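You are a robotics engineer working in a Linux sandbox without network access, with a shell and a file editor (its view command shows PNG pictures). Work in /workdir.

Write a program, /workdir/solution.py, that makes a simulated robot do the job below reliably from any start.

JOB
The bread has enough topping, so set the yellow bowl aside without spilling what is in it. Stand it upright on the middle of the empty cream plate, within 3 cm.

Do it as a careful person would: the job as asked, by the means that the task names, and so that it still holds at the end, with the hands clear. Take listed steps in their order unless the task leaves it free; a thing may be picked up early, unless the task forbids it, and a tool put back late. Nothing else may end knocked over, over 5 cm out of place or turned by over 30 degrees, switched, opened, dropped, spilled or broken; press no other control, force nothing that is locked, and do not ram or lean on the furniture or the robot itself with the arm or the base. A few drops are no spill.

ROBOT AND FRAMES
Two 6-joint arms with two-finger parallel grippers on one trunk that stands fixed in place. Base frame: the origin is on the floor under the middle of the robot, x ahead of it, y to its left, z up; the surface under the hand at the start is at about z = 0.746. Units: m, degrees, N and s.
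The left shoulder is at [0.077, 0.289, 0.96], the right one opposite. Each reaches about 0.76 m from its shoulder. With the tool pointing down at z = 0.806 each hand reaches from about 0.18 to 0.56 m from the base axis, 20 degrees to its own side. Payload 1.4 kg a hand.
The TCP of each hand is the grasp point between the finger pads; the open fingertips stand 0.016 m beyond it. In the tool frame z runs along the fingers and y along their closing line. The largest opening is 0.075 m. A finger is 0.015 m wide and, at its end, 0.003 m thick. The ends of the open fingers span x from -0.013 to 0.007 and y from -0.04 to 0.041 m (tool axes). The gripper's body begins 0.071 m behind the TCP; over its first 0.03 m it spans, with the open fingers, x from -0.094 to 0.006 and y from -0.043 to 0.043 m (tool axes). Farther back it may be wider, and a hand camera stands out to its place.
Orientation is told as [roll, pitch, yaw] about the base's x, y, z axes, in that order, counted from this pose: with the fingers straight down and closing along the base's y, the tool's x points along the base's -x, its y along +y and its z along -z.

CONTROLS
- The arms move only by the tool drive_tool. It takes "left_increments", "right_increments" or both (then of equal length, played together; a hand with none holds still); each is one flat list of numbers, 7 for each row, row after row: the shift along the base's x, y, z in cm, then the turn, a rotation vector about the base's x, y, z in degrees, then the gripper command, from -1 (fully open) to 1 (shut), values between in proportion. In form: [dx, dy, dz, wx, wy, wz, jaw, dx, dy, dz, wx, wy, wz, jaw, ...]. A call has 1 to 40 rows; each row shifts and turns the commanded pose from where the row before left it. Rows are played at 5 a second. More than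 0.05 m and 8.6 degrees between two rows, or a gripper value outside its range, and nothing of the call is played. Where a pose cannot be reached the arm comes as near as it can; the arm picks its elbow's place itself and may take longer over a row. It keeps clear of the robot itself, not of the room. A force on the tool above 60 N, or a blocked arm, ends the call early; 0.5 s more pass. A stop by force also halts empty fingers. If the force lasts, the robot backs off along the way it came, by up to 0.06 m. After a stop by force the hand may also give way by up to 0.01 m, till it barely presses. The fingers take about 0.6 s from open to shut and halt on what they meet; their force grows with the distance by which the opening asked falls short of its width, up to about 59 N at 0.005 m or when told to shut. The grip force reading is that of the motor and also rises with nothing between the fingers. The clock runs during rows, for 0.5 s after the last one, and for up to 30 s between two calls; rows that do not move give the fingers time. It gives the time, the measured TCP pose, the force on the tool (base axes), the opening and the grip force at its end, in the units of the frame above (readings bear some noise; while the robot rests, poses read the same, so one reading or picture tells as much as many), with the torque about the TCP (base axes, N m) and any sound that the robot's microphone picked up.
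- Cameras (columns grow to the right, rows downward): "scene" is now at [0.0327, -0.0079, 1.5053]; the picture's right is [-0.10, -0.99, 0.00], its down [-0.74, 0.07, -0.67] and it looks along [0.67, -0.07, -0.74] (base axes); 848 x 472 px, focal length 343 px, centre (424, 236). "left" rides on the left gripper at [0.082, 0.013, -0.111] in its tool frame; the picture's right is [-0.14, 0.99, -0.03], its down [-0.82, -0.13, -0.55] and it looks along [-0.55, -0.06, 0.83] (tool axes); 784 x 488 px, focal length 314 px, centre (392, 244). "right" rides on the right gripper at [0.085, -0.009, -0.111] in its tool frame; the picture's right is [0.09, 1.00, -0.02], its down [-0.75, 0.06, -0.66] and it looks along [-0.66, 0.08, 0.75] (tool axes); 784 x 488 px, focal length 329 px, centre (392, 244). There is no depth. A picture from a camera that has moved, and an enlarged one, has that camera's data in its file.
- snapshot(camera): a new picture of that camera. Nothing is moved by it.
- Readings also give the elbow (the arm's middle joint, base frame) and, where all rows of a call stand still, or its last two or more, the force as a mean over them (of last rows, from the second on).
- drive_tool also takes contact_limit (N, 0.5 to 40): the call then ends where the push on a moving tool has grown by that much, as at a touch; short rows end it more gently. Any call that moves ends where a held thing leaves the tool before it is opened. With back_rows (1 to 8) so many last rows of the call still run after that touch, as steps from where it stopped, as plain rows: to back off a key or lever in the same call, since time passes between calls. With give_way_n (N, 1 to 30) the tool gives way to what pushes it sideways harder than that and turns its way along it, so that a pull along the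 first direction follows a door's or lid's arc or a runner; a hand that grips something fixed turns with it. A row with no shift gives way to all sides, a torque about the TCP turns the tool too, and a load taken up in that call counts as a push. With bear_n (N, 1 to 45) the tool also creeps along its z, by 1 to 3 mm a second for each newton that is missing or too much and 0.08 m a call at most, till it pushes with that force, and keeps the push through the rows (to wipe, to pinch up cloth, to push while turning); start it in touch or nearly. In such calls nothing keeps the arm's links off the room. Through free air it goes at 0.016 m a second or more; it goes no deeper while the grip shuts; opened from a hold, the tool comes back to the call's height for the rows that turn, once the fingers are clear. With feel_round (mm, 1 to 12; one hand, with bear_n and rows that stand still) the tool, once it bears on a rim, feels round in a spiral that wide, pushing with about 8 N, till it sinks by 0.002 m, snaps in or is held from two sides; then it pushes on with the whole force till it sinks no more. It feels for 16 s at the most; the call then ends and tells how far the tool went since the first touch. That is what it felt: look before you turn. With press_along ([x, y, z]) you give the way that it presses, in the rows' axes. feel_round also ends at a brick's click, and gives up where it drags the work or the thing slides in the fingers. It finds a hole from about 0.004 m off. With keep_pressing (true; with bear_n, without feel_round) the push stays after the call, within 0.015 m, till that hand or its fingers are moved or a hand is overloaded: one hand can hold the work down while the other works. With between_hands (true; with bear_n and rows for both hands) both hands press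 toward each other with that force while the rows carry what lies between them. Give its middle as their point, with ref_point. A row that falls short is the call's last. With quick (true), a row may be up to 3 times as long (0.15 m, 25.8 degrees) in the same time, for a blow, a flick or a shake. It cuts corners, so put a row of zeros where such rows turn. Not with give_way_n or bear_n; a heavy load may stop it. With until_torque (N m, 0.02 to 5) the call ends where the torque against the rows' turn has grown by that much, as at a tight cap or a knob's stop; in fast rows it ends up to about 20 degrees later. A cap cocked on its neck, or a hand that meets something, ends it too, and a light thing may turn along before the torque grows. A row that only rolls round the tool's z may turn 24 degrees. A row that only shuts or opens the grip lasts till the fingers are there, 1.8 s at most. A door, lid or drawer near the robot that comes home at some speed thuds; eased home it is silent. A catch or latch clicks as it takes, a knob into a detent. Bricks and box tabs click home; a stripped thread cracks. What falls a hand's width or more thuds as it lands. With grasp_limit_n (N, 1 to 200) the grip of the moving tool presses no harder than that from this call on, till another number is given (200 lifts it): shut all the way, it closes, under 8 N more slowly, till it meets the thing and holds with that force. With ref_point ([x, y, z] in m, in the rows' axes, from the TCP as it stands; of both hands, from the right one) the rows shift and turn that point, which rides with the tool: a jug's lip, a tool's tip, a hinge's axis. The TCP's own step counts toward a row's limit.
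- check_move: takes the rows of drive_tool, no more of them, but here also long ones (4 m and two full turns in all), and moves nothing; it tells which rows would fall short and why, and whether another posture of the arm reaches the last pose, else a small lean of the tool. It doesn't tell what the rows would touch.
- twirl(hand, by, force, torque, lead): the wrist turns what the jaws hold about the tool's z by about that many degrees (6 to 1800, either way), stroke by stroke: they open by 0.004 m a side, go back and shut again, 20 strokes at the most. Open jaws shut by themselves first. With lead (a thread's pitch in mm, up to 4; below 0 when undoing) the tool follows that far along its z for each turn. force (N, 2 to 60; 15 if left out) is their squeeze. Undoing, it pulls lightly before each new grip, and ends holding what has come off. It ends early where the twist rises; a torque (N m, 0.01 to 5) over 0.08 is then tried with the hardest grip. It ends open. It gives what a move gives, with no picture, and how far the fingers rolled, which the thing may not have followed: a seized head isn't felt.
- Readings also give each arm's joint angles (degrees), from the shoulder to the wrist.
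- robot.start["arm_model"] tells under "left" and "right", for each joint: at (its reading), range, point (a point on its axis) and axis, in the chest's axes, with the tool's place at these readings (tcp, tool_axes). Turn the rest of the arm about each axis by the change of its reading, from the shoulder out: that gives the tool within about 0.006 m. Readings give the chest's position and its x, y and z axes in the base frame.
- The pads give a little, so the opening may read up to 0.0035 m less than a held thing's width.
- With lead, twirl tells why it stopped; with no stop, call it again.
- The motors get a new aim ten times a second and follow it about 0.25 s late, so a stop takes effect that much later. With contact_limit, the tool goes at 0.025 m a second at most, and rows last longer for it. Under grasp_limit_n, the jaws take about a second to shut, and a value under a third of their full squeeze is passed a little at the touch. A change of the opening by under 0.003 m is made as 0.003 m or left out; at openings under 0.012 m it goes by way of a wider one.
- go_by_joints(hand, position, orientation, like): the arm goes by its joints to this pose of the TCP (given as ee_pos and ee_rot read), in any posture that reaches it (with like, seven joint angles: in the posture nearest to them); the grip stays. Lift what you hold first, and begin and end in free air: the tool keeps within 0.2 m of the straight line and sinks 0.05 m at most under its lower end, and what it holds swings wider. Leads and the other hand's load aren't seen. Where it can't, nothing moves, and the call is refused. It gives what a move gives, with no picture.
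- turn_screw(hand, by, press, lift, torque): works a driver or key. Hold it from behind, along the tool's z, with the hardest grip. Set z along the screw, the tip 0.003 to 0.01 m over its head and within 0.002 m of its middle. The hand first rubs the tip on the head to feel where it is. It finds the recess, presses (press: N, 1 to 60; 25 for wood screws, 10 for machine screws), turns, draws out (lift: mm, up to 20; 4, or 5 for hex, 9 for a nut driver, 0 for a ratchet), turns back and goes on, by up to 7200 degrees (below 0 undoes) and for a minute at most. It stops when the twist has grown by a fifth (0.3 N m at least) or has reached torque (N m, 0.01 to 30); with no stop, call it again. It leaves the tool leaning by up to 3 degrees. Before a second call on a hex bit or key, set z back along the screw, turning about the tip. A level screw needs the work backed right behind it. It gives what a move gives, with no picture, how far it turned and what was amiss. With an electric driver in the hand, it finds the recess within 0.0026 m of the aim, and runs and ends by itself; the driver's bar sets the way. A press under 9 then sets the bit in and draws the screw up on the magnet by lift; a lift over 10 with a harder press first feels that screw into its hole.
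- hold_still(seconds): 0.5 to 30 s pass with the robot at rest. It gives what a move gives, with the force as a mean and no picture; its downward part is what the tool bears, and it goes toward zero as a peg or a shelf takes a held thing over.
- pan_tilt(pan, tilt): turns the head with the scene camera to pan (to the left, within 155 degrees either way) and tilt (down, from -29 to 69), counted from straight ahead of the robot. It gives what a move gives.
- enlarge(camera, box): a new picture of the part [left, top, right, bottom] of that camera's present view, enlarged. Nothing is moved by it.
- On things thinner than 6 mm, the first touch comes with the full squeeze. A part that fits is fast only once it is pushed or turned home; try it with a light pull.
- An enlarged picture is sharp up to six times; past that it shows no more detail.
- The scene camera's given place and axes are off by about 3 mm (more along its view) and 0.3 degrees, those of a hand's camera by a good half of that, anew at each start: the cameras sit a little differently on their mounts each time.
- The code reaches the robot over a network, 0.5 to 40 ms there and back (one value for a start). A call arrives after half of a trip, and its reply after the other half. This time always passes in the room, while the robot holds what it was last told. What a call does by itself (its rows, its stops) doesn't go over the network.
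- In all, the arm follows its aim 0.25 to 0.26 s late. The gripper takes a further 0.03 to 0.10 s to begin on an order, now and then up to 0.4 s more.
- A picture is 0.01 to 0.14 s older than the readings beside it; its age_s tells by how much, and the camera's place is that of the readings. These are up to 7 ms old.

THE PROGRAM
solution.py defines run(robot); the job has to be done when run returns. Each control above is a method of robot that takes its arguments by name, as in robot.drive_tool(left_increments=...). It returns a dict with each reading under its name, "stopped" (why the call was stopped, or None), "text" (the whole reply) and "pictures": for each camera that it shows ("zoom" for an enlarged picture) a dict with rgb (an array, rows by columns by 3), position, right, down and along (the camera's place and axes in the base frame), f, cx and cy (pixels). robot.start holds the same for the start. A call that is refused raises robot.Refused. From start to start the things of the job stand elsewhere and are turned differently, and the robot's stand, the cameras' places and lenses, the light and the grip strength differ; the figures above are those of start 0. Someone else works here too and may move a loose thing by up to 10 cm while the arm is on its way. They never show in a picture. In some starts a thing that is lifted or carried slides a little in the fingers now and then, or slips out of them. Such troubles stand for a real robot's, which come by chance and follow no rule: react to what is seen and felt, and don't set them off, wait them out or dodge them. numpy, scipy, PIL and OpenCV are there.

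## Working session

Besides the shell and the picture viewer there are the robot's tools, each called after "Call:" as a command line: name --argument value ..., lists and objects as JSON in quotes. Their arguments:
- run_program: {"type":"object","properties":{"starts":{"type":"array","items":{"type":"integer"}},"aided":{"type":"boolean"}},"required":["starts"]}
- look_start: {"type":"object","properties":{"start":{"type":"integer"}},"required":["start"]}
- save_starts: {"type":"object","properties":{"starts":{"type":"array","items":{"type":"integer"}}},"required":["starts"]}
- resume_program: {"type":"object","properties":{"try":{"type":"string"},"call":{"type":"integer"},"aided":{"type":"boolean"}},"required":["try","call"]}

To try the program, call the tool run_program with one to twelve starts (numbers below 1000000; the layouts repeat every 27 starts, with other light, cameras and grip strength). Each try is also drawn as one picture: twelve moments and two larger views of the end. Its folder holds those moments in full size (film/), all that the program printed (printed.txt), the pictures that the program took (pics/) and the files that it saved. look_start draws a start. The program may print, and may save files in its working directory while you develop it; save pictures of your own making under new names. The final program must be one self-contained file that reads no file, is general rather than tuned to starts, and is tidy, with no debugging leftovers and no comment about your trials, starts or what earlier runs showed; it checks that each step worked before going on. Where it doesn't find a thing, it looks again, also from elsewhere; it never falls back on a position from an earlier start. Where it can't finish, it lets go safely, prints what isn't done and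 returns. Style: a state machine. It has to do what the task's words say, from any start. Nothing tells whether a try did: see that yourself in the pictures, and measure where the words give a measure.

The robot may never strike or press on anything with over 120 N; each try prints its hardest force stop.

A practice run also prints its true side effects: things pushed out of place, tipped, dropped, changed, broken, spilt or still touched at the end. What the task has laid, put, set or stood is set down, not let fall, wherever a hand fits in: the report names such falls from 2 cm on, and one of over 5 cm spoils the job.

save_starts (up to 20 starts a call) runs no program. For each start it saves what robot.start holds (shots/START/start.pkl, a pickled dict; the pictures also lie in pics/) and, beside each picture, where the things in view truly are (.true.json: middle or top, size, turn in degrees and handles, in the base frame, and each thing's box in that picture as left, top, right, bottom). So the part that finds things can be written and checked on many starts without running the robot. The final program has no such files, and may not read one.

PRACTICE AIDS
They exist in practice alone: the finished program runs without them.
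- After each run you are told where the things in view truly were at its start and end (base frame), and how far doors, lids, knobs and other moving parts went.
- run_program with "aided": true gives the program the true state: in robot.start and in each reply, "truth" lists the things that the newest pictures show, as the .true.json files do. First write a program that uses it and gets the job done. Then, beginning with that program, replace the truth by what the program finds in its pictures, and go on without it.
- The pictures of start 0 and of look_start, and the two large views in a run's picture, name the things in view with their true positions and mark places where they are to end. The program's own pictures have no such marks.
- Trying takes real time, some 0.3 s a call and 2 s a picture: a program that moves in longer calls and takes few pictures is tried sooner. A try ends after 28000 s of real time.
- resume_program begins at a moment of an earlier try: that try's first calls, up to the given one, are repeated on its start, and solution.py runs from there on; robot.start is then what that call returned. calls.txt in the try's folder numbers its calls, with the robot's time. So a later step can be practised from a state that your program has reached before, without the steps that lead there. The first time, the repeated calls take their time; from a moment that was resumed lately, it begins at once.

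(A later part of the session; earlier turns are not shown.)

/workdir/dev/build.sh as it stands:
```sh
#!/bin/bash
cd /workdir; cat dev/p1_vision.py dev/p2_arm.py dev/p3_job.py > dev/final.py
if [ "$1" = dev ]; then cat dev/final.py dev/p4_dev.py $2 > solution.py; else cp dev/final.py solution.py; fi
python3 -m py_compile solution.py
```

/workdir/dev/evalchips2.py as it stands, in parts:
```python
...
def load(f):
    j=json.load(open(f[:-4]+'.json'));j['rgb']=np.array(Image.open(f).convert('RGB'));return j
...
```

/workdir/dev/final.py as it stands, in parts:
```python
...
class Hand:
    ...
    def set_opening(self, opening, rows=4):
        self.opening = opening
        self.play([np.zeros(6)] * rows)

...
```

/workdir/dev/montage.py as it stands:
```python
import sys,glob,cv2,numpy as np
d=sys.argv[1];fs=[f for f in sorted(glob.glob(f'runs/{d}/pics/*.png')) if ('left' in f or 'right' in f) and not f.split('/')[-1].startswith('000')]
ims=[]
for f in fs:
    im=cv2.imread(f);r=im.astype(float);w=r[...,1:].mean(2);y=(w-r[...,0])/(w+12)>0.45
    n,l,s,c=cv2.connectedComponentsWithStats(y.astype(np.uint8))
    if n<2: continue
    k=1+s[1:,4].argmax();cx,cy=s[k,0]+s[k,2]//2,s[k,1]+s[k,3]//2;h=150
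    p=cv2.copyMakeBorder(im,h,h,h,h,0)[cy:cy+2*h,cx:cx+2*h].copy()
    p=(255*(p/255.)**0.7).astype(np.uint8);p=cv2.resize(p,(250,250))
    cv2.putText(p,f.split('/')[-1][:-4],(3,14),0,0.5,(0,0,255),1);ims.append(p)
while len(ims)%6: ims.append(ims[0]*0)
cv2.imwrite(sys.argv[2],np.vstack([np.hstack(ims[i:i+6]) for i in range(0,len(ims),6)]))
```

```bash
cd /workdir && cat > dev/slides.py <<'E'
import sys,re,glob,os,collections
S=collections.defaultdict(lambda:[0,0,[]])
for pat in sys.argv[1:]:
  for d in sorted(glob.glob('/workdir/runs/'+pat)):
    f=d+'/log.txt'
    if not os.path.exists(f): continue
    q=d.split('/')[-1][:3];st='';S[q][0]+=1;same=None;dep=None;th='';leg=0
    for l in open(f):
        if re.match('[A-Z_]+$',l):
            st=l.strip();S[q][1]+=st=='PINCH';leg=0 if st=='PINCH' else leg+1
        if 'thud' in l: th='T'
        if 'left the tool' in l: S[q][2].append(d.split('start')[-1]+':DROP')
        if 'chips same' in l: same=tuple(map(int,l.split()[-1].split('/')))
        if 'HELD' in l:
            x=float(l.split()[-1])
            if st in('LIFT','CARRY','ALIGN','LOWER') and same and ((same[1]>7 and same[0]<0.25*same[1]) or x<dep-2.5): S[q][2].append(d.split('start')[-1]+f':{st[0]}{leg}:{same[0]}/{same[1]}{th}({x-dep:.0f})')
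            dep=x;same=None;th=''
for q,(n,p,e) in S.items(): print(q,'runs',n,'picks',p,'events',len(e),*e)
E
cat > /tmp/h.py <<'E'
def _hook(job,spy):
    p=job.pinch;r=job.release
    def pinch():
        job.hand.squeeze=15
        s=p();job.hand.squeeze=55;job.hand.set_opening(0.0,3);return s
    job.pinch=pinch
E
dev/build.sh dev /tmp/h.py; python3 dev/slides.py '02[4-9]*' '03*' '04*'
```

```text
024 runs 4 picks 4 events 2 0:C1:9/14(-3) 5:C3:12/13(-4)
025 runs 6 picks 9 events 5 3:A5:9/9(-9) 7:C3:4/4(-6) 7:L5:4/4(-3) 8:C2:0/14(-0) 8:C3:14/14(-3)
026 runs 12 picks 17 events 14 10:C1:5/5(-5) 10:C2:0/9(-3) 10:C4:11/11(-7) 10:L6:8/14(-6) 11:C3:10/10(-10) 12:C2:0/14(-2) 27:C1:14/14(-3) 28:C4:14/14(-9) 30:C1:10/10(-4) 30:C3:0/11(-2) 30:C4:11/11(-9) 32:L3:12/14(-3) 34:C3:3/3(-8) 35:C3:14/14(-3)
027 runs 2 picks 3 events 2 13:C2:0/14(-2) 13:C3:14/14(-4)
028 runs 12 picks 18 events 4 39:C1:0/14(-1) 56:C2:2/14(-1) 60:C2:2/13T(-4) 61:C1:0/14(-1)
029 runs 10 picks 16 events 1 62:C2:1/14(-5)
030 runs 7 picks 15 events 3 88:C1:11/14(-9) 89:C1:2/14(-1) 89:C1:1/14(-1)
031 runs 10 picks 15 events 6 60:C3:0/12(-1) 61:C3:5/5(-3) 61:L4:5/7(-4) 62:C1:0/14(0) 66:C1:1/14(-1) 92:C2:12/14(-3)
034 runs 10 picks 16 events 2 301:C1:0/14(1) 301:C2:0/14(-2)
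037 runs 2 picks 4 events 1 18:C1:2/14(-1)
038 runs 10 picks 16 events 4 116:C2:0/14(-1) 18:C3:13/14(-4) 41:C2:0/11(-1) 46:C1:0/14T(0)
039 runs 8 picks 15 events 3 115:C1:0/13(0) 115:C2:12/14(-3) 46:C2:1/14T(-3)
040 runs 3 picks 4 events 0
041 runs 12 picks 20 events 8 10:C1:0/7(-4) 10:C3:7/14(-5) 39:C3:13/14(-3) 39:C2:0/14(-2) 41:C2:10/11(-4) 61:C2:1/11(-2) 66:C2:1/14(-2) 8:C3:14/14(-3)
042 runs 12 picks 25 events 10 10:DROP 115:C2:10/10(-3) 39:C1:1/14(-1) 41:DROP 41:C1:0/12(0) 46:DROP 66:DROP 66:DROP 8:DROP 8:C3:14/14(-3)
043 runs 12 picks 20 events 9 10:C2:9/11(-4) 10:C3:0/13(-2) 115:C2:3/6(-4) 30:C2:4/6(-3) 30:C2:0/14T(-12) 41:C2:3/14(-1) 46:C2:0/14(-2) 61:C2:11/12(-4) 62:C1:2/14(0)
044 runs 12 picks 19 events 2 56:C1:0/14(-0) 56:C2:1/14(-3)
045 runs 1 picks 1 events 1 41:L6:3/14(-0)
046 runs 1 picks 1 events 1 66:C2:0/14(-2)
048 runs 2 picks 4 events 3 407:C1:0/14(-10) 407:C2:0/14(-1) 413:C3:12/14(-4)
```

Call:
run_program --starts '[407,413,56,30,46,60,61,62,39,66,41,10]' --aided true

```text
start 407: the program ran to its end; ended at 108 s after 91 calls; force stops 0; side effects: chip bowl was pushed out of place; picture: runs/049_start407/film.png
truly, at the start (base frame, m): yellow bowl middle [0.523, -0.219, 0.766], turned -74.0 degrees; plate middle [0.571, 0.198, 0.751], turned 83.0 degrees; chocolate chip middle [0.502, -0.246, 0.764], turned -10.0 degrees; chocolate chip middle [0.506, -0.237, 0.76], turned 82.0 degrees; chocolate chip middle [0.524, -0.252, 0.751], turned -6.0 degrees; chocolate chip middle [0.52, -0.243, 0.753], turned 171.0 degrees; chocolate chip middle [0.516, -0.232, 0.751], turned -16.0 degrees; chocolate chip middle [0.529, -0.24, 0.751], turned -113.0 degrees; chocolate chip middle [0.531, -0.223, 0.75], turned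 -78.0 degrees; chocolate chip middle [0.512, -0.19, 0.752], turned -18.0 degrees
truly, at the end (base frame, m): yellow bowl middle [0.578, 0.199, 0.777], turned 23.0 degrees; plate middle [0.573, 0.197, 0.751], turned 83.0 degrees
The bowl stands 41.9 cm from the plate's middle.
The bowl stands 32.3 cm from the plate's middle.
The bowl stands 0.9 cm from the plate's middle.
Done: the bowl stands upright on the middle of the plate, and no spill is seen.

start 413: the program ran to its end; ended at 61 s after 52 calls; force stops 0; side effects: none; picture: runs/049_start413/film.png
truly, at the start (base frame, m): yellow bowl middle [0.557, -0.059, 0.777], turned 45.0 degrees; plate middle [0.561, 0.158, 0.761], turned 154.0 degrees; chocolate chip middle [0.537, -0.083, 0.762], turned 101.0 degrees; chocolate chip middle [0.544, -0.046, 0.761], turned -14.0 degrees; chocolate chip middle [0.557, -0.081, 0.761], turned 110.0 degrees; chocolate chip middle [0.558, -0.063, 0.761], turned -44.0 degrees; chocolate chip middle [0.556, -0.05, 0.761], turned 41.0 degrees; chocolate chip middle [0.568, -0.086, 0.762], turned 85.0 degrees; chocolate chip middle [0.571, -0.059, 0.761], turned 103.0 degrees; chocolate chip middle [0.577, -0.079, 0.761], turned -51.0 degrees; chocolate chip middle [0.581, -0.065, 0.771], turned -159.0 degrees; chocolate chip middle [0.583, -0.074, 0.765], turned 117.0 degrees; chocolate chip middle [0.572, -0.044, 0.761], turned 6.0 degrees; chocolate chip middle [0.579, -0.062, 0.761], turned 5.0 degrees; chocolate chip middle [0.58, -0.05, 0.764], turned -69.0 degrees; chocolate chip middle [0.591, -0.064, 0.774], turned 109.0 degrees
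truly, at the end (base frame, m): yellow bowl middle [0.564, 0.156, 0.787], turned 53.0 degrees; plate middle [0.563, 0.157, 0.761], turned 153.0 degrees; pink bowl middle [0.562, 0.672, 0.777], turned -65.0 degrees
The bowl stands 21.7 cm from the plate's middle.
The bowl stands 0.5 cm from the plate's middle.
Done: the bowl stands upright on the middle of the plate, and no spill is seen.

start 56: the program ran to its end; ended at 114 s after 95 calls; force stops 0; side effects: chip bowl was pushed out of place; picture: runs/049_start56/film.png
truly, at the start (base frame, m): yellow bowl middle [0.523, -0.219, 0.766], turned -74.0 degrees; plate middle [0.571, 0.198, 0.751], turned 83.0 degrees; chocolate chip middle [0.502, -0.246, 0.764], turned -10.0 degrees; chocolate chip middle [0.506, -0.237, 0.76], turned 82.0 degrees; chocolate chip middle [0.52, -0.243, 0.753], turned 171.0 degrees; chocolate chip middle [0.516, -0.232, 0.751], turned -16.0 degrees; chocolate chip middle [0.529, -0.24, 0.751], turned -113.0 degrees; chocolate chip middle [0.519, -0.219, 0.751], turned -163.0 degrees; chocolate chip middle [0.531, -0.223, 0.75], turned -78.0 degrees; chocolate chip middle [0.512, -0.19, 0.752], turned -18.0 degrees; chocolate chip middle [0.528, -0.201, 0.75], turned -74.0 degrees; chocolate chip middle [0.541, -0.214, 0.751], turned -134.0 degrees
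truly, at the end (base frame, m): yellow bowl middle [0.578, 0.196, 0.777], turned 15.0 degrees; plate middle [0.571, 0.198, 0.751], turned 83.0 degrees
The bowl stands 41.9 cm from the plate's middle.
The bowl stands 31.5 cm from the plate's middle.
The bowl stands 1.0 cm from the plate's middle.
Done: the bowl stands upright on the middle of the plate, and no spill is seen.

start 30: the program ran to its end; ended at 109 s after 93 calls; force stops 0; side effects: none; picture: runs/049_start30/film.png
truly, at the start (base frame, m): yellow bowl middle [0.564, -0.134, 0.777], turned -151.0 degrees; plate middle [0.622, 0.206, 0.761], turned -67.0 degrees; chocolate chip middle [0.56, -0.105, 0.762], turned -111.0 degrees; chocolate chip middle [0.569, -0.112, 0.762], turned -86.0 degrees; chocolate chip middle [0.589, -0.116, 0.762], turned -94.0 degrees
truly, at the end (base frame, m): yellow bowl middle [0.632, 0.199, 0.787], turned 84.0 degrees; plate middle [0.622, 0.206, 0.761], turned -67.0 degrees
The bowl stands 34.4 cm from the plate's middle.
The bowl stands 28.6 cm from the plate's middle.
The bowl stands 1.4 cm from the plate's middle.
Done: the bowl stands upright on the middle of the plate, and no spill is seen.

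start 46: the program ran to its end; ended at 107 s after 94 calls; force stops 0; side effects: none; picture: runs/049_start46/film.png
truly, at the start (base frame, m): yellow bowl middle [0.615, -0.142, 0.775], turned 35.0 degrees; plate middle [0.535, 0.166, 0.759], turned -39.0 degrees; chocolate chip middle [0.612, -0.164, 0.76], turned 100.0 degrees; chocolate chip middle [0.616, -0.146, 0.759], turned -54.0 degrees; chocolate chip middle [0.617, -0.133, 0.759], turned 31.0 degrees; chocolate chip middle [0.622, -0.17, 0.76], turned 74.0 degrees; chocolate chip middle [0.63, -0.144, 0.759], turned 93.0 degrees; chocolate chip middle [0.632, -0.165, 0.76], turned -61.0 degrees; chocolate chip middle [0.638, -0.153, 0.769], turned -169.0 degrees; chocolate chip middle [0.639, -0.161, 0.764], turned 106.0 degrees; chocolate chip middle [0.633, -0.13, 0.759], turned -4.0 degrees; chocolate chip middle [0.636, -0.149, 0.759], turned -5.0 degrees; chocolate chip middle [0.64, -0.137, 0.762], turned -80.0 degrees; chocolate chip middle [0.648, -0.153, 0.773], turned 99.0 degrees; chocolate chip middle [0.645, -0.167, 0.767], turned -2.0 degrees; chocolate chip middle [0.646, -0.13, 0.76], turned 103.0 degrees
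truly, at the end (base frame, m): yellow bowl middle [0.54, 0.167, 0.785], turned 63.0 degrees; plate middle [0.535, 0.166, 0.759], turned -39.0 degrees; chocolate chip middle [0.525, 0.175, 0.77], turned -1.0 degrees
The bowl stands 31.5 cm from the plate's middle.
The bowl stands 21.4 cm from the plate's middle.
The bowl stands 0.5 cm from the plate's middle.
Done: the bowl stands upright on the middle of the plate, and no spill is seen.

start 60: the program ran to its end; ended at 64 s after 51 calls; force stops 0; side effects: none; picture: runs/049_start60/film.png
truly, at the start (base frame, m): yellow bowl middle [0.535, -0.277, 0.772], turned 151.0 degrees; plate middle [0.599, 0.022, 0.757], turned -177.0 degrees; chocolate chip middle [0.526, -0.292, 0.757], turned 92.0 degrees; chocolate chip middle [0.545, -0.293, 0.756], turned 151.0 degrees
truly, at the end (base frame, m): yellow bowl middle [0.6, 0.02, 0.782], turned 91.0 degrees; plate middle [0.599, 0.022, 0.757], turned -177.0 degrees
The bowl stands 30.5 cm from the plate's middle.
The bowl stands 0.7 cm from the plate's middle.
Done: the bowl stands upright on the middle of the plate, and no spill is seen.

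start 61: the program ran to its end; ended at 118 s after 97 calls; force stops 0; side effects: none; picture: runs/049_start61/film.png
truly, at the start (base frame, m): yellow bowl middle [0.524, -0.278, 0.773], turned -135.0 degrees; plate middle [0.638, 0.091, 0.758], turned 76.0 degrees; chocolate chip middle [0.537, -0.29, 0.758], turned 166.0 degrees
truly, at the end (base frame, m): yellow bowl middle [0.64, 0.09, 0.784], turned 76.0 degrees; plate middle [0.638, 0.091, 0.758], turned 76.0 degrees; pink bowl middle [0.608, 0.584, 0.773], turned -76.0 degrees
The bowl stands 38.6 cm from the plate's middle.
The bowl stands 26.4 cm from the plate's middle.
The bowl stands 0.6 cm from the plate's middle.
Done: the bowl stands upright on the middle of the plate, and no spill is seen.

start 62: the program ran to its end; ended at 60 s after 55 calls; force stops 0; side effects: chip bowl was pushed out of place; picture: runs/049_start62/film.png
truly, at the start (base frame, m): yellow bowl middle [0.557, -0.059, 0.777], turned 45.0 degrees; plate middle [0.561, 0.158, 0.761], turned 154.0 degrees; chocolate chip middle [0.572, -0.044, 0.761], turned 6.0 degrees; chocolate chip middle [0.537, -0.083, 0.762], turned 101.0 degrees; chocolate chip middle [0.571, -0.059, 0.761], turned 103.0 degrees
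truly, at the end (base frame, m): yellow bowl middle [0.568, 0.156, 0.787], turned 51.0 degrees; plate middle [0.561, 0.158, 0.761], turned 154.0 degrees; pink bowl middle [0.562, 0.672, 0.777], turned -65.0 degrees
The bowl stands 21.7 cm from the plate's middle.
The bowl stands 1.1 cm from the plate's middle.
Done: the bowl stands upright on the middle of the plate, and no spill is seen.

start 39: the program ran to its end; ended at 102 s after 91 calls; force stops 0; side effects: none; picture: runs/049_start39/film.png
truly, at the start (base frame, m): yellow bowl middle [0.507, -0.279, 0.785], turned 9.0 degrees; plate middle [0.532, 0.157, 0.769], turned 163.0 degrees; chocolate chip middle [0.5, -0.307, 0.77], turned 48.0 degrees; chocolate chip middle [0.512, -0.307, 0.769], turned -87.0 degrees; chocolate chip middle [0.523, -0.315, 0.776], turned -28.0 degrees; chocolate chip middle [0.519, -0.307, 0.773], turned 80.0 degrees; chocolate chip middle [0.523, -0.299, 0.779], turned 165.0 degrees; chocolate chip middle [0.532, -0.303, 0.782], turned 73.0 degrees; chocolate chip middle [0.519, -0.287, 0.769], turned 67.0 degrees; chocolate chip middle [0.535, -0.295, 0.769], turned -71.0 degrees; chocolate chip middle [0.531, -0.286, 0.772], turned -106.0 degrees; chocolate chip middle [0.528, -0.276, 0.769], turned -30.0 degrees; chocolate chip middle [0.54, -0.282, 0.77], turned 77.0 degrees
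truly, at the end (base frame, m): yellow bowl middle [0.543, 0.155, 0.795], turned 66.0 degrees; plate middle [0.539, 0.155, 0.769], turned 163.0 degrees; pink bowl middle [0.613, 0.575, 0.785], turned -65.0 degrees
The bowl stands 43.4 cm from the plate's middle.
The bowl stands 25.8 cm from the plate's middle.
The bowl stands 0.4 cm from the plate's middle.
Done: the bowl stands upright on the middle of the plate, and no spill is seen.

start 66: the program ran to its end; ended at 106 s after 92 calls; force stops 0; side effects: none; picture: runs/049_start66/film.png
truly, at the start (base frame, m): yellow bowl middle [0.507, -0.279, 0.785], turned 9.0 degrees; plate middle [0.532, 0.157, 0.769], turned 163.0 degrees; chocolate chip middle [0.477, -0.287, 0.77], turned 65.0 degrees; chocolate chip middle [0.489, -0.272, 0.769], turned 9.0 degrees; chocolate chip middle [0.504, -0.261, 0.769], turned -51.0 degrees; chocolate chip middle [0.494, -0.298, 0.769], turned 74.0 degrees; chocolate chip middle [0.506, -0.283, 0.769], turned -80.0 degrees; chocolate chip middle [0.5, -0.307, 0.77], turned 48.0 degrees; chocolate chip middle [0.512, -0.272, 0.769], turned 5.0 degrees; chocolate chip middle [0.523, -0.299, 0.779], turned 165.0 degrees; chocolate chip middle [0.519, -0.287, 0.769], turned 67.0 degrees; chocolate chip middle [0.512, -0.307, 0.769], turned -87.0 degrees; chocolate chip middle [0.519, -0.307, 0.773], turned 80.0 degrees; chocolate chip middle [0.532, -0.303, 0.782], turned 73.0 degrees; chocolate chip middle [0.523, -0.315, 0.776], turned -28.0 degrees; chocolate chip middle [0.523, -0.295, 0.769], turned -32.0 degrees
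truly, at the end (base frame, m): yellow bowl middle [0.532, 0.159, 0.795], turned 62.0 degrees; plate middle [0.538, 0.156, 0.769], turned 163.0 degrees; pink bowl middle [0.613, 0.575, 0.785], turned -65.0 degrees; chocolate chip middle [0.516, 0.168, 0.78], turned 3.0 degrees; chocolate chip middle [0.534, 0.177, 0.78], turned 18.0 degrees
The bowl stands 43.6 cm from the plate's middle.
The bowl stands 25.7 cm from the plate's middle.
The bowl stands 0.5 cm from the plate's middle.
Done: the bowl stands upright on the middle of the plate, and no spill is seen.

start 41: the program ran to its end; ended at 60 s after 53 calls; force stops 0; side effects: chip bowl was pushed out of place; picture: runs/049_start41/film.png
truly, at the start (base frame, m): yellow bowl middle [0.568, -0.051, 0.778], turned -9.0 degrees; plate middle [0.497, 0.227, 0.763], turned -144.0 degrees; chocolate chip middle [0.566, -0.055, 0.763], turned -97.0 degrees; chocolate chip middle [0.577, -0.063, 0.763], turned 49.0 degrees; chocolate chip middle [0.589, -0.055, 0.763], turned -47.0 degrees; chocolate chip middle [0.553, -0.076, 0.764], turned 31.0 degrees; chocolate chip middle [0.715, 0.054, 0.78], turned -164.0 degrees; chocolate chip middle [0.589, -0.065, 0.766], turned -123.0 degrees
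truly, at the end (base frame, m): yellow bowl middle [0.503, 0.221, 0.789], turned 30.0 degrees; plate middle [0.503, 0.226, 0.763], turned -144.0 degrees; chocolate chip middle [0.509, 0.229, 0.773], turned -28.0 degrees; chocolate chip middle [0.494, 0.214, 0.773], turned 9.0 degrees; chocolate chip middle [0.52, 0.235, 0.774], turned -41.0 degrees; chocolate chip middle [0.53, 0.238, 0.774], turned -74.0 degrees; chocolate chip middle [0.516, 0.221, 0.773], turned 31.0 degrees; chocolate chip middle [0.527, 0.226, 0.775], turned -109.0 degrees; chocolate chip middle [0.508, 0.206, 0.776], turned 33.0 degrees; chocolate chip middle [0.501, 0.196, 0.774], turned 66.0 degrees; chocolate chip middle [0.516, 0.21, 0.773], turned -54.0 degrees; chocolate chip middle [0.539, 0.231, 0.777], turned -117.0 degrees; chocolate chip middle [0.534, 0.224, 0.776], turned 154.0 degrees; chocolate chip middle [0.527, 0.216, 0.773], turned 3.0 degrees; chocolate chip middle [0.515, 0.2, 0.776], turned -91.0 degrees; chocolate chip middle [0.508, 0.191, 0.776], turned 93.0 degrees
The bowl stands 28.7 cm from the plate's middle.
The bowl stands 0.5 cm from the plate's middle.
Done: the bowl stands upright on the middle of the plate, and no spill is seen.

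start 10: the program ran to its end; ended at 112 s after 94 calls; force stops 0; side effects: chip bowl was pushed out of place; chip bowl was pushed out of place; chip bowl was pushed out of place; picture: runs/049_start10/film.png
truly, at the start (base frame, m): yellow bowl middle [0.54, -0.081, 0.772], turned -166.0 degrees; plate middle [0.677, 0.199, 0.756], turned -104.0 degrees; chocolate chip middle [0.513, -0.059, 0.769], turned -101.0 degrees; chocolate chip middle [0.522, -0.063, 0.766], turned -10.0 degrees; chocolate chip middle [0.544, -0.052, 0.757], turned -126.0 degrees; chocolate chip middle [0.551, -0.061, 0.757], turned -101.0 degrees; chocolate chip middle [0.536, -0.089, 0.756], turned -170.0 degrees; chocolate chip middle [0.569, -0.07, 0.757], turned -109.0 degrees; chocolate chip middle [0.545, -0.099, 0.756], turned 135.0 degrees
truly, at the end (base frame, m): yellow bowl middle [0.685, 0.204, 0.782], turned 55.0 degrees; plate middle [0.677, 0.199, 0.756], turned -104.0 degrees
The bowl stands 31.1 cm from the plate's middle.
The bowl stands 30.8 cm from the plate's middle.
The bowl stands 1.1 cm from the plate's middle.
Not fully done: the bowl is in place, but 1 chip(s) seem spilled.
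```

```bash
cd /workdir && python3 dev/slides.py '049*'; grep -h -A4 "^CARRY" runs/049_start407/log.txt | head -12 | cut -c1-150
```

```text
049 runs 12 picks 20 events 7 10:C2:0/11(-1) 10:C1:1/13(-1) 407:C1:0/14(-0) 41:C1:1/14(-0) 56:C1:0/14(-0) 56:C2:0/14(0) 62:C1:0/14(-2)
CARRY
  #19 30.7 r n7 p [541, -174, 808] lag [-1, -1, -5] F [-2, -1, -1] gap 0.005 58.0 q [40, 69, 110, 37] 
  #20 snapshot right |  bowl [525, -224, 799] t3 y-70.0 | plate [571, 198, 751] t0 y83.0
      chips same 12/14
      find_bowl [526, -226, 827] t3.3 s0.77/0.79
--
CARRY
  #21 33.6 r n11 p [456, -110, 806] lag [-1, -2, -7] F [4, 2, -2] gap 0.005 58.1 q [88, 36, 109, 9] 
  #22 snapshot right |  bowl [474, -160, 800] t1 y-32.0 | plate [571, 198, 751] t0 y83.0
      chips same 13/14
      find_bowl [476, -159, 826] t1.1 s0.77/0.79
--
```

```bash
cd /workdir && python3 - <<'E'
import json,glob,numpy as np
f=sorted(glob.glob('shots/2/pics/*.true.json'))
for x in f:
    T=json.load(open(x));T=T if isinstance(T,list) else list(T.values())[0]
    print(x,len(T))
    for t in T[:6]: print('  ',t)
E
for s in 405 406 408 409 410 411 412 414 415 416; do python3 dev/montage.py 047_start$s /tmp/m$s.png; done
python3 - <<'E'
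import cv2,numpy as np
R=[]
for s in (405,406,408,409,410,411,412,414,415,416):
    m=cv2.imread(f'/tmp/m{s}.png');T=[m[i:i+250,j:j+250] for i in range(0,m.shape[0],250) for j in range(0,1500,250)];T=[t for t in T if t.any()]
    R.append(np.hstack([T[2],T[3],T[-1]]))
cv2.imwrite('/tmp/m.png',np.vstack([np.hstack(R[i:i+2]) for i in range(0,10,2)]))
E
```

```text
Traceback (most recent call last):
  File "<stdin>", line 5, in <module>
TypeError: object of type 'float' has no len()
```

View /tmp/m.png

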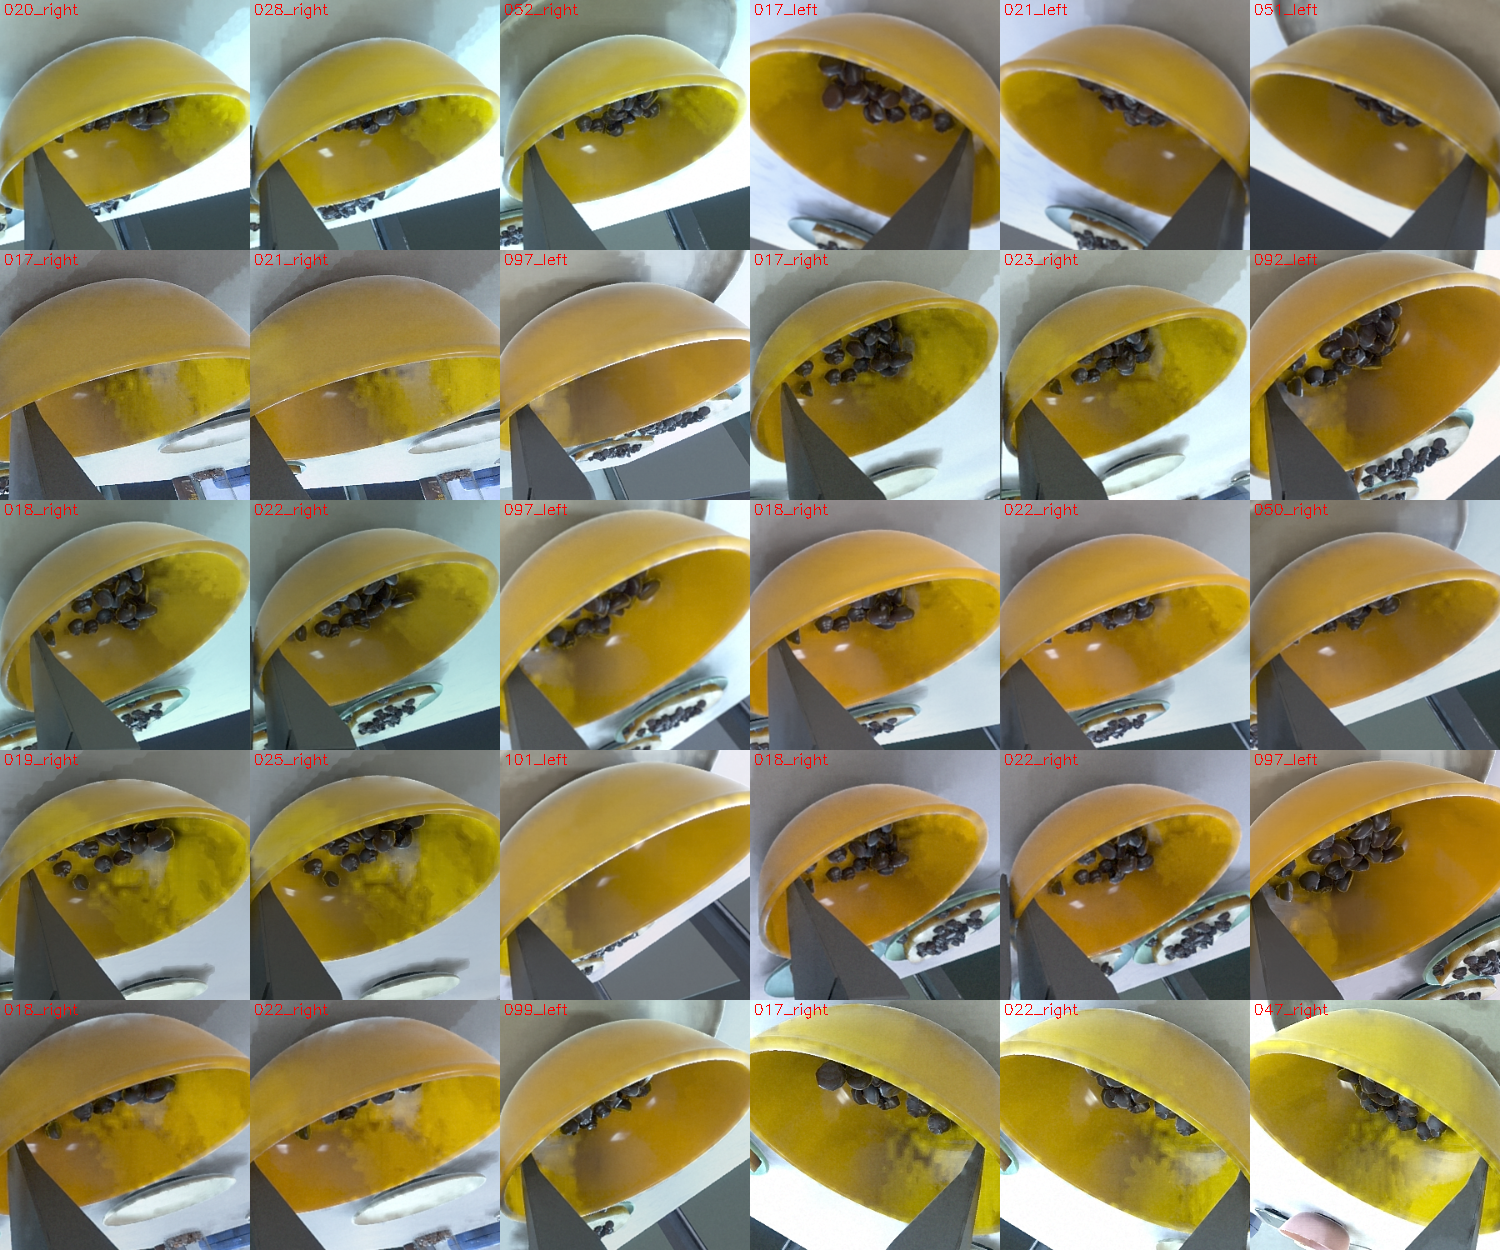

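```bash
cd /workdir && python3 - <<'E'
import json,glob,numpy as np
f=sorted(glob.glob('shots/*/pics/*.true.json'))
T=json.load(open(f[0]));print({k:(v if not isinstance(v,list) else len(v)) for k,v in T.items()})
k=[k for k,v in T.items() if isinstance(v,list) and v and isinstance(v[0],dict)][0]
for x in sorted(glob.glob('shots/2/pics/*.true.json')):
    for t in json.load(open(x))[k][:5]: print('  ',t)
E
```

```text
{'time_s': 0.0, 'things': 5}
   {'name': 'yellow bowl', 'centre': [0.523, -0.219, 0.766], 'size': [0.121, 0.119, 0.05], 'yaw': -74.0, 'tilt': 0, 'foot_top_z': [0.741, 0.791], 'box': [0, 280, 65, 387]}
   {'name': 'plate', 'centre': [0.571, 0.198, 0.751], 'size': [0.15, 0.15, 0.019], 'yaw': 83.0, 'tilt': 0, 'foot_top_z': [0.741, 0.76], 'box': [358, 256, 502, 362]}
   {'name': 'chocolate chip', 'centre': [0.531, -0.223, 0.75], 'size': [0.012, 0.012, 0.007], 'yaw': -78.0, 'tilt': 0, 'foot_top_z': [0.747, 0.754], 'box': [5, 315, 20, 325]}
   {'name': 'chocolate chip', 'centre': [0.541, -0.214, 0.751], 'size': [0.012, 0.012, 0.008], 'yaw': -134.0, 'tilt': 0, 'foot_top_z': [0.747, 0.754], 'box': [21, 323, 31, 331]}
   {'name': 'chocolate chip', 'centre': [0.512, -0.19, 0.752], 'size': [0.012, 0.011, 0.008], 'yaw': -18.0, 'tilt': 105, 'foot_top_z': [0.744, 0.759]}
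   {'name': 'yellow bowl', 'centre': [0.523, -0.219, 0.766], 'size': [0.121, 0.119, 0.05], 'yaw': -74.0, 'tilt': 0, 'foot_top_z': [0.741, 0.791], 'box': [588, 241, 704, 325]}
   {'name': 'plate', 'centre': [0.571, 0.198, 0.751], 'size': [0.15, 0.15, 0.019], 'yaw': 83.0, 'tilt': 0, 'foot_top_z': [0.741, 0.76]}
   {'name': 'chocolate chip', 'centre': [0.531, -0.223, 0.75], 'size': [0.012, 0.012, 0.007], 'yaw': -78.0, 'tilt': 0, 'foot_top_z': [0.747, 0.754], 'box': [616, 270, 625, 277]}
   {'name': 'chocolate chip', 'centre': [0.541, -0.214, 0.751], 'size': [0.012, 0.012, 0.008], 'yaw': -134.0, 'tilt': 0, 'foot_top_z': [0.747, 0.754], 'box': [618, 274, 629, 283]}
   {'name': 'chocolate chip', 'centre': [0.512, -0.19, 0.752], 'size': [0.012, 0.011, 0.008], 'yaw': -18.0, 'tilt': 105, 'foot_top_z': [0.744, 0.759], 'box': [646, 257, 657, 267]}
   {'name': 'yellow bowl', 'centre': [0.523, -0.219, 0.766], 'size': [0.121, 0.119, 0.05], 'yaw': -74.0, 'tilt': 0, 'foot_top_z': [0.741, 0.791], 'box': [454, 151, 495, 188]}
   {'name': 'plate', 'centre': [0.571, 0.198, 0.751], 'size': [0.15, 0.15, 0.019], 'yaw': 83.0, 'tilt': 0, 'foot_top_z': [0.741, 0.76], 'box': [315, 158, 361, 197]}
   {'name': 'chocolate chip', 'centre': [0.531, -0.223, 0.75], 'size': [0.012, 0.012, 0.007], 'yaw': -78.0, 'tilt': 0, 'foot_top_z': [0.747, 0.754]}
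   {'name': 'chocolate chip', 'centre': [0.541, -0.214, 0.751], 'size': [0.012, 0.012, 0.008], 'yaw': -134.0, 'tilt': 0, 'foot_top_z': [0.747, 0.754]}
   {'name': 'chocolate chip', 'centre': [0.512, -0.19, 0.752], 'size': [0.012, 0.011, 0.008], 'yaw': -18.0, 'tilt': 105, 'foot_top_z': [0.744, 0.759]}
```

```bash
cd /workdir && echo "SQUEEZE=28" > /tmp/h.py && dev/build.sh dev /tmp/h.py
```

```text
(no output)
```

Call:
run_program --starts '[407,413,56,30,46,60,61,62,39,66,41,10]' --aided true

```text
start 407: the program ran to its end; ended at 109 s after 92 calls; force stops 0; side effects: none; picture: runs/050_start407/film.png
truly, at the start (base frame, m): yellow bowl middle [0.523, -0.219, 0.766], turned -74.0 degrees; plate middle [0.571, 0.198, 0.751], turned 83.0 degrees; chocolate chip middle [0.502, -0.246, 0.764], turned -10.0 degrees; chocolate chip middle [0.506, -0.237, 0.76], turned 82.0 degrees; chocolate chip middle [0.524, -0.252, 0.751], turned -6.0 degrees; chocolate chip middle [0.52, -0.243, 0.753], turned 171.0 degrees; chocolate chip middle [0.516, -0.232, 0.751], turned -16.0 degrees; chocolate chip middle [0.529, -0.24, 0.751], turned -113.0 degrees; chocolate chip middle [0.531, -0.223, 0.75], turned -78.0 degrees; chocolate chip middle [0.512, -0.19, 0.752], turned -18.0 degrees
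truly, at the end (base frame, m): yellow bowl middle [0.577, 0.197, 0.777], turned 21.0 degrees; plate middle [0.573, 0.197, 0.751], turned 83.0 degrees
The bowl stands 41.9 cm from the plate's middle.
The bowl stands 32.0 cm from the plate's middle.
The bowl stands 0.7 cm from the plate's middle.
Done: the bowl stands upright on the middle of the plate, and no spill is seen.

start 413: the program ran to its end; ended at 63 s after 53 calls; force stops 0; side effects: none; picture: runs/050_start413/film.png
truly, at the start (base frame, m): yellow bowl middle [0.557, -0.059, 0.777], turned 45.0 degrees; plate middle [0.561, 0.158, 0.761], turned 154.0 degrees; chocolate chip middle [0.537, -0.083, 0.762], turned 101.0 degrees; chocolate chip middle [0.544, -0.046, 0.761], turned -14.0 degrees; chocolate chip middle [0.557, -0.081, 0.761], turned 110.0 degrees; chocolate chip middle [0.558, -0.063, 0.761], turned -44.0 degrees; chocolate chip middle [0.556, -0.05, 0.761], turned 41.0 degrees; chocolate chip middle [0.568, -0.086, 0.762], turned 85.0 degrees; chocolate chip middle [0.571, -0.059, 0.761], turned 103.0 degrees; chocolate chip middle [0.577, -0.079, 0.761], turned -51.0 degrees; chocolate chip middle [0.581, -0.065, 0.771], turned -159.0 degrees; chocolate chip middle [0.583, -0.074, 0.765], turned 117.0 degrees; chocolate chip middle [0.572, -0.044, 0.761], turned 6.0 degrees; chocolate chip middle [0.579, -0.062, 0.761], turned 5.0 degrees; chocolate chip middle [0.58, -0.05, 0.764], turned -69.0 degrees; chocolate chip middle [0.591, -0.064, 0.774], turned 109.0 degrees
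truly, at the end (base frame, m): yellow bowl middle [0.562, 0.157, 0.787], turned 61.0 degrees; plate middle [0.561, 0.158, 0.761], turned 153.0 degrees; pink bowl middle [0.562, 0.672, 0.777], turned -65.0 degrees
The bowl stands 21.7 cm from the plate's middle.
The bowl stands 0.4 cm from the plate's middle.
Done: the bowl stands upright on the middle of the plate, and no spill is seen.

start 56: the program ran to its end; ended at 113 s after 94 calls; force stops 0; side effects: none; picture: runs/050_start56/film.png
truly, at the start (base frame, m): yellow bowl middle [0.523, -0.219, 0.766], turned -74.0 degrees; plate middle [0.571, 0.198, 0.751], turned 83.0 degrees; chocolate chip middle [0.502, -0.246, 0.764], turned -10.0 degrees; chocolate chip middle [0.506, -0.237, 0.76], turned 82.0 degrees; chocolate chip middle [0.52, -0.243, 0.753], turned 171.0 degrees; chocolate chip middle [0.516, -0.232, 0.751], turned -16.0 degrees; chocolate chip middle [0.529, -0.24, 0.751], turned -113.0 degrees; chocolate chip middle [0.519, -0.219, 0.751], turned -163.0 degrees; chocolate chip middle [0.531, -0.223, 0.75], turned -78.0 degrees; chocolate chip middle [0.512, -0.19, 0.752], turned -18.0 degrees; chocolate chip middle [0.528, -0.201, 0.75], turned -74.0 degrees; chocolate chip middle [0.541, -0.214, 0.751], turned -134.0 degrees
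truly, at the end (base frame, m): yellow bowl middle [0.58, 0.194, 0.777], turned 18.0 degrees; plate middle [0.571, 0.198, 0.751], turned 83.0 degrees
The bowl stands 41.9 cm from the plate's middle.
The bowl stands 31.7 cm from the plate's middle.
The bowl stands 1.3 cm from the plate's middle.
Done: the bowl stands upright on the middle of the plate, and no spill is seen.

start 30: the program ran to its end; ended at 106 s after 90 calls; force stops 0; side effects: chip bowl was pushed out of place; picture: runs/050_start30/film.png
truly, at the start (base frame, m): yellow bowl middle [0.564, -0.134, 0.777], turned -151.0 degrees; plate middle [0.622, 0.206, 0.761], turned -67.0 degrees; chocolate chip middle [0.56, -0.105, 0.762], turned -111.0 degrees; chocolate chip middle [0.569, -0.112, 0.762], turned -86.0 degrees; chocolate chip middle [0.589, -0.116, 0.762], turned -94.0 degrees
truly, at the end (base frame, m): yellow bowl middle [0.632, 0.199, 0.787], turned 84.0 degrees; plate middle [0.622, 0.206, 0.761], turned -67.0 degrees
The bowl stands 34.4 cm from the plate's middle.
The bowl stands 28.8 cm from the plate's middle.
The bowl stands 1.3 cm from the plate's middle.
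Done: the bowl stands upright on the middle of the plate, and no spill is seen.

start 46: the program ran to its end; ended at 105 s after 91 calls; force stops 0; side effects: chip bowl was pushed out of place; chip bowl was pushed out of place; picture: runs/050_start46/film.png
truly, at the start (base frame, m): yellow bowl middle [0.615, -0.142, 0.775], turned 35.0 degrees; plate middle [0.535, 0.166, 0.759], turned -39.0 degrees; chocolate chip middle [0.612, -0.164, 0.76], turned 100.0 degrees; chocolate chip middle [0.616, -0.146, 0.759], turned -54.0 degrees; chocolate chip middle [0.617, -0.133, 0.759], turned 31.0 degrees; chocolate chip middle [0.622, -0.17, 0.76], turned 74.0 degrees; chocolate chip middle [0.63, -0.144, 0.759], turned 93.0 degrees; chocolate chip middle [0.632, -0.165, 0.76], turned -61.0 degrees; chocolate chip middle [0.638, -0.153, 0.769], turned -169.0 degrees; chocolate chip middle [0.639, -0.161, 0.764], turned 106.0 degrees; chocolate chip middle [0.633, -0.13, 0.759], turned -4.0 degrees; chocolate chip middle [0.636, -0.149, 0.759], turned -5.0 degrees; chocolate chip middle [0.64, -0.137, 0.762], turned -80.0 degrees; chocolate chip middle [0.648, -0.153, 0.773], turned 99.0 degrees; chocolate chip middle [0.645, -0.167, 0.767], turned -2.0 degrees; chocolate chip middle [0.646, -0.13, 0.76], turned 103.0 degrees
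truly, at the end (base frame, m): yellow bowl middle [0.537, 0.167, 0.785], turned 69.0 degrees; plate middle [0.535, 0.166, 0.759], turned -39.0 degrees; chocolate chip middle [0.538, 0.201, 0.771], turned -165.0 degrees; chocolate chip middle [0.539, 0.188, 0.77], turned 28.0 degrees; chocolate chip middle [0.555, 0.195, 0.771], turned 15.0 degrees
The bowl stands 31.5 cm from the plate's middle.
The bowl stands 21.6 cm from the plate's middle.
The bowl stands 0.2 cm from the plate's middle.
Not fully done: the bowl is in place, but 1 chip(s) seem spilled.

start 60: the program ran to its end; ended at 64 s after 52 calls; force stops 0; side effects: none; picture: runs/050_start60/film.png
truly, at the start (base frame, m): yellow bowl middle [0.535, -0.277, 0.772], turned 151.0 degrees; plate middle [0.599, 0.022, 0.757], turned -177.0 degrees; chocolate chip middle [0.526, -0.292, 0.757], turned 92.0 degrees; chocolate chip middle [0.545, -0.293, 0.756], turned 151.0 degrees
truly, at the end (base frame, m): yellow bowl middle [0.602, 0.021, 0.782], turned 88.0 degrees; plate middle [0.599, 0.022, 0.757], turned -177.0 degrees
The bowl stands 30.5 cm from the plate's middle.
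The bowl stands 0.8 cm from the plate's middle.
Done: the bowl stands upright on the middle of the plate, and no spill is seen.

start 61: the program ran to its end; ended at 113 s after 90 calls; force stops 0; side effects: none; picture: runs/050_start61/film.png
truly, at the start (base frame, m): yellow bowl middle [0.524, -0.278, 0.773], turned -135.0 degrees; plate middle [0.638, 0.091, 0.758], turned 76.0 degrees; chocolate chip middle [0.537, -0.29, 0.758], turned 166.0 degrees
truly, at the end (base frame, m): yellow bowl middle [0.641, 0.089, 0.784], turned 77.0 degrees; plate middle [0.638, 0.091, 0.758], turned 76.0 degrees; pink bowl middle [0.608, 0.584, 0.773], turned -76.0 degrees
The bowl stands 38.6 cm from the plate's middle.
The bowl stands 26.9 cm from the plate's middle.
The bowl stands 0.8 cm from the plate's middle.
Done: the bowl stands upright on the middle of the plate, and no spill is seen.

start 62: the program ran to its end; ended at 56 s after 51 calls; force stops 0; side effects: none; picture: runs/050_start62/film.png
truly, at the start (base frame, m): yellow bowl middle [0.557, -0.059, 0.777], turned 45.0 degrees; plate middle [0.561, 0.158, 0.761], turned 154.0 degrees; chocolate chip middle [0.572, -0.044, 0.761], turned 6.0 degrees; chocolate chip middle [0.537, -0.083, 0.762], turned 101.0 degrees; chocolate chip middle [0.571, -0.059, 0.761], turned 103.0 degrees
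truly, at the end (base frame, m): yellow bowl middle [0.571, 0.156, 0.787], turned 58.0 degrees; plate middle [0.561, 0.158, 0.761], turned 154.0 degrees; pink bowl middle [0.562, 0.672, 0.777], turned -65.0 degrees
The bowl stands 21.7 cm from the plate's middle.
The bowl stands 1.3 cm from the plate's middle.
Done: the bowl stands upright on the middle of the plate, and no spill is seen.

start 39: the program ran to its end; ended at 97 s after 88 calls; force stops 0; side effects: none; picture: runs/050_start39/film.png
truly, at the start (base frame, m): yellow bowl middle [0.507, -0.279, 0.785], turned 9.0 degrees; plate middle [0.532, 0.157, 0.769], turned 163.0 degrees; chocolate chip middle [0.5, -0.307, 0.77], turned 48.0 degrees; chocolate chip middle [0.512, -0.307, 0.769], turned -87.0 degrees; chocolate chip middle [0.523, -0.315, 0.776], turned -28.0 degrees; chocolate chip middle [0.519, -0.307, 0.773], turned 80.0 degrees; chocolate chip middle [0.523, -0.299, 0.779], turned 165.0 degrees; chocolate chip middle [0.532, -0.303, 0.782], turned 73.0 degrees; chocolate chip middle [0.519, -0.287, 0.769], turned 67.0 degrees; chocolate chip middle [0.535, -0.295, 0.769], turned -71.0 degrees; chocolate chip middle [0.531, -0.286, 0.772], turned -106.0 degrees; chocolate chip middle [0.528, -0.276, 0.769], turned -30.0 degrees; chocolate chip middle [0.54, -0.282, 0.77], turned 77.0 degrees
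truly, at the end (base frame, m): yellow bowl middle [0.537, 0.156, 0.795], turned 63.0 degrees; plate middle [0.539, 0.155, 0.769], turned 163.0 degrees; pink bowl middle [0.613, 0.575, 0.785], turned -65.0 degrees; chocolate chip middle [0.519, 0.163, 0.78], turned 2.0 degrees
The bowl stands 43.4 cm from the plate's middle.
The bowl stands 25.8 cm from the plate's middle.
The bowl stands 0.2 cm from the plate's middle.
Done: the bowl stands upright on the middle of the plate, and no spill is seen.

start 66: the program ran to its end; ended at 103 s after 90 calls; force stops 0; side effects: none; picture: runs/050_start66/film.png
truly, at the start (base frame, m): yellow bowl middle [0.507, -0.279, 0.785], turned 9.0 degrees; plate middle [0.532, 0.157, 0.769], turned 163.0 degrees; chocolate chip middle [0.477, -0.287, 0.77], turned 65.0 degrees; chocolate chip middle [0.489, -0.272, 0.769], turned 9.0 degrees; chocolate chip middle [0.504, -0.261, 0.769], turned -51.0 degrees; chocolate chip middle [0.494, -0.298, 0.769], turned 74.0 degrees; chocolate chip middle [0.506, -0.283, 0.769], turned -80.0 degrees; chocolate chip middle [0.5, -0.307, 0.77], turned 48.0 degrees; chocolate chip middle [0.512, -0.272, 0.769], turned 5.0 degrees; chocolate chip middle [0.523, -0.299, 0.779], turned 165.0 degrees; chocolate chip middle [0.519, -0.287, 0.769], turned 67.0 degrees; chocolate chip middle [0.512, -0.307, 0.769], turned -87.0 degrees; chocolate chip middle [0.519, -0.307, 0.773], turned 80.0 degrees; chocolate chip middle [0.532, -0.303, 0.782], turned 73.0 degrees; chocolate chip middle [0.523, -0.315, 0.776], turned -28.0 degrees; chocolate chip middle [0.523, -0.295, 0.769], turned -32.0 degrees
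truly, at the end (base frame, m): yellow bowl middle [0.529, 0.157, 0.795], turned 60.0 degrees; plate middle [0.535, 0.155, 0.769], turned 163.0 degrees; pink bowl middle [0.613, 0.575, 0.785], turned -65.0 degrees; chocolate chip middle [0.512, 0.167, 0.78], turned 0.0 degrees; chocolate chip middle [0.527, 0.179, 0.78], turned 18.0 degrees; chocolate chip middle [0.524, 0.167, 0.779], turned 56.0 degrees
The bowl stands 43.6 cm from the plate's middle.
The bowl stands 25.7 cm from the plate's middle.
The bowl stands 0.4 cm from the plate's middle.
Done: the bowl stands upright on the middle of the plate, and no spill is seen.

start 41: the program ran to its end; ended at 60 s after 55 calls; force stops 0; side effects: none; picture: runs/050_start41/film.png
truly, at the start (base frame, m): yellow bowl middle [0.568, -0.051, 0.778], turned -9.0 degrees; plate middle [0.497, 0.227, 0.763], turned -144.0 degrees; chocolate chip middle [0.566, -0.055, 0.763], turned -97.0 degrees; chocolate chip middle [0.577, -0.063, 0.763], turned 49.0 degrees; chocolate chip middle [0.589, -0.055, 0.763], turned -47.0 degrees; chocolate chip middle [0.553, -0.076, 0.764], turned 31.0 degrees; chocolate chip middle [0.715, 0.054, 0.78], turned -164.0 degrees; chocolate chip middle [0.589, -0.065, 0.766], turned -123.0 degrees
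truly, at the end (base frame, m): yellow bowl middle [0.504, 0.217, 0.789], turned 30.0 degrees; plate middle [0.5, 0.226, 0.763], turned -144.0 degrees; chocolate chip middle [0.494, 0.233, 0.773], turned -29.0 degrees; chocolate chip middle [0.484, 0.217, 0.773], turned 30.0 degrees; chocolate chip middle [0.506, 0.226, 0.773], turned 27.0 degrees; chocolate chip middle [0.48, 0.199, 0.774], turned 82.0 degrees; chocolate chip middle [0.505, 0.214, 0.773], turned -58.0 degrees; chocolate chip middle [0.521, 0.23, 0.774], turned -8.0 degrees; chocolate chip middle [0.496, 0.197, 0.774], turned 86.0 degrees; chocolate chip middle [0.517, 0.215, 0.773], turned 91.0 degrees; chocolate chip middle [0.527, 0.222, 0.776], turned -109.0 degrees; chocolate chip middle [0.535, 0.229, 0.774], turned 119.0 degrees; chocolate chip middle [0.516, 0.207, 0.773], turned -123.0 degrees; chocolate chip middle [0.525, 0.212, 0.773], turned -10.0 degrees; chocolate chip middle [0.503, 0.189, 0.774], turned 80.0 degrees; chocolate chip middle [0.535, 0.217, 0.773], turned -81.0 degrees
The bowl stands 28.6 cm from the plate's middle.
The bowl stands 1.0 cm from the plate's middle.
Done: the bowl stands upright on the middle of the plate, and no spill is seen.

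start 10: the program ran to its end; ended at 112 s after 94 calls; force stops 0; side effects: chip bowl was pushed out of place; chip bowl was pushed out of place; picture: runs/050_start10/film.png
truly, at the start (base frame, m): yellow bowl middle [0.54, -0.081, 0.772], turned -166.0 degrees; plate middle [0.677, 0.199, 0.756], turned -104.0 degrees; chocolate chip middle [0.513, -0.059, 0.769], turned -101.0 degrees; chocolate chip middle [0.522, -0.063, 0.766], turned -10.0 degrees; chocolate chip middle [0.544, -0.052, 0.757], turned -126.0 degrees; chocolate chip middle [0.551, -0.061, 0.757], turned -101.0 degrees; chocolate chip middle [0.536, -0.089, 0.756], turned -170.0 degrees; chocolate chip middle [0.569, -0.07, 0.757], turned -109.0 degrees; chocolate chip middle [0.545, -0.099, 0.756], turned 135.0 degrees
truly, at the end (base frame, m): yellow bowl middle [0.685, 0.205, 0.782], turned 55.0 degrees; plate middle [0.677, 0.199, 0.756], turned -104.0 degrees
The bowl stands 31.1 cm from the plate's middle.
The bowl stands 30.5 cm from the plate's middle.
The bowl stands 1.2 cm from the plate's middle.
Not fully done: the bowl is in place, but 2 chip(s) seem spilled.
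```

```bash
cd /workdir && python3 dev/slides.py '050*'
```

```text
050 runs 12 picks 20 events 9 10:C1:0/14T(-1) 407:C2:1/14(-1) 407:C2:1/14(-2) 41:C2:6/8(-4) 46:C2:0/14(-2) 46:C2:0/14T(-2) 60:C2:1/12(-1) 61:L4:7/7(-3) 61:C2:6/6(-3)
```

```bash
cd /workdir && dev/build.sh && cmp solution.py dev/candidate2.py && echo same
```

```text
same
```

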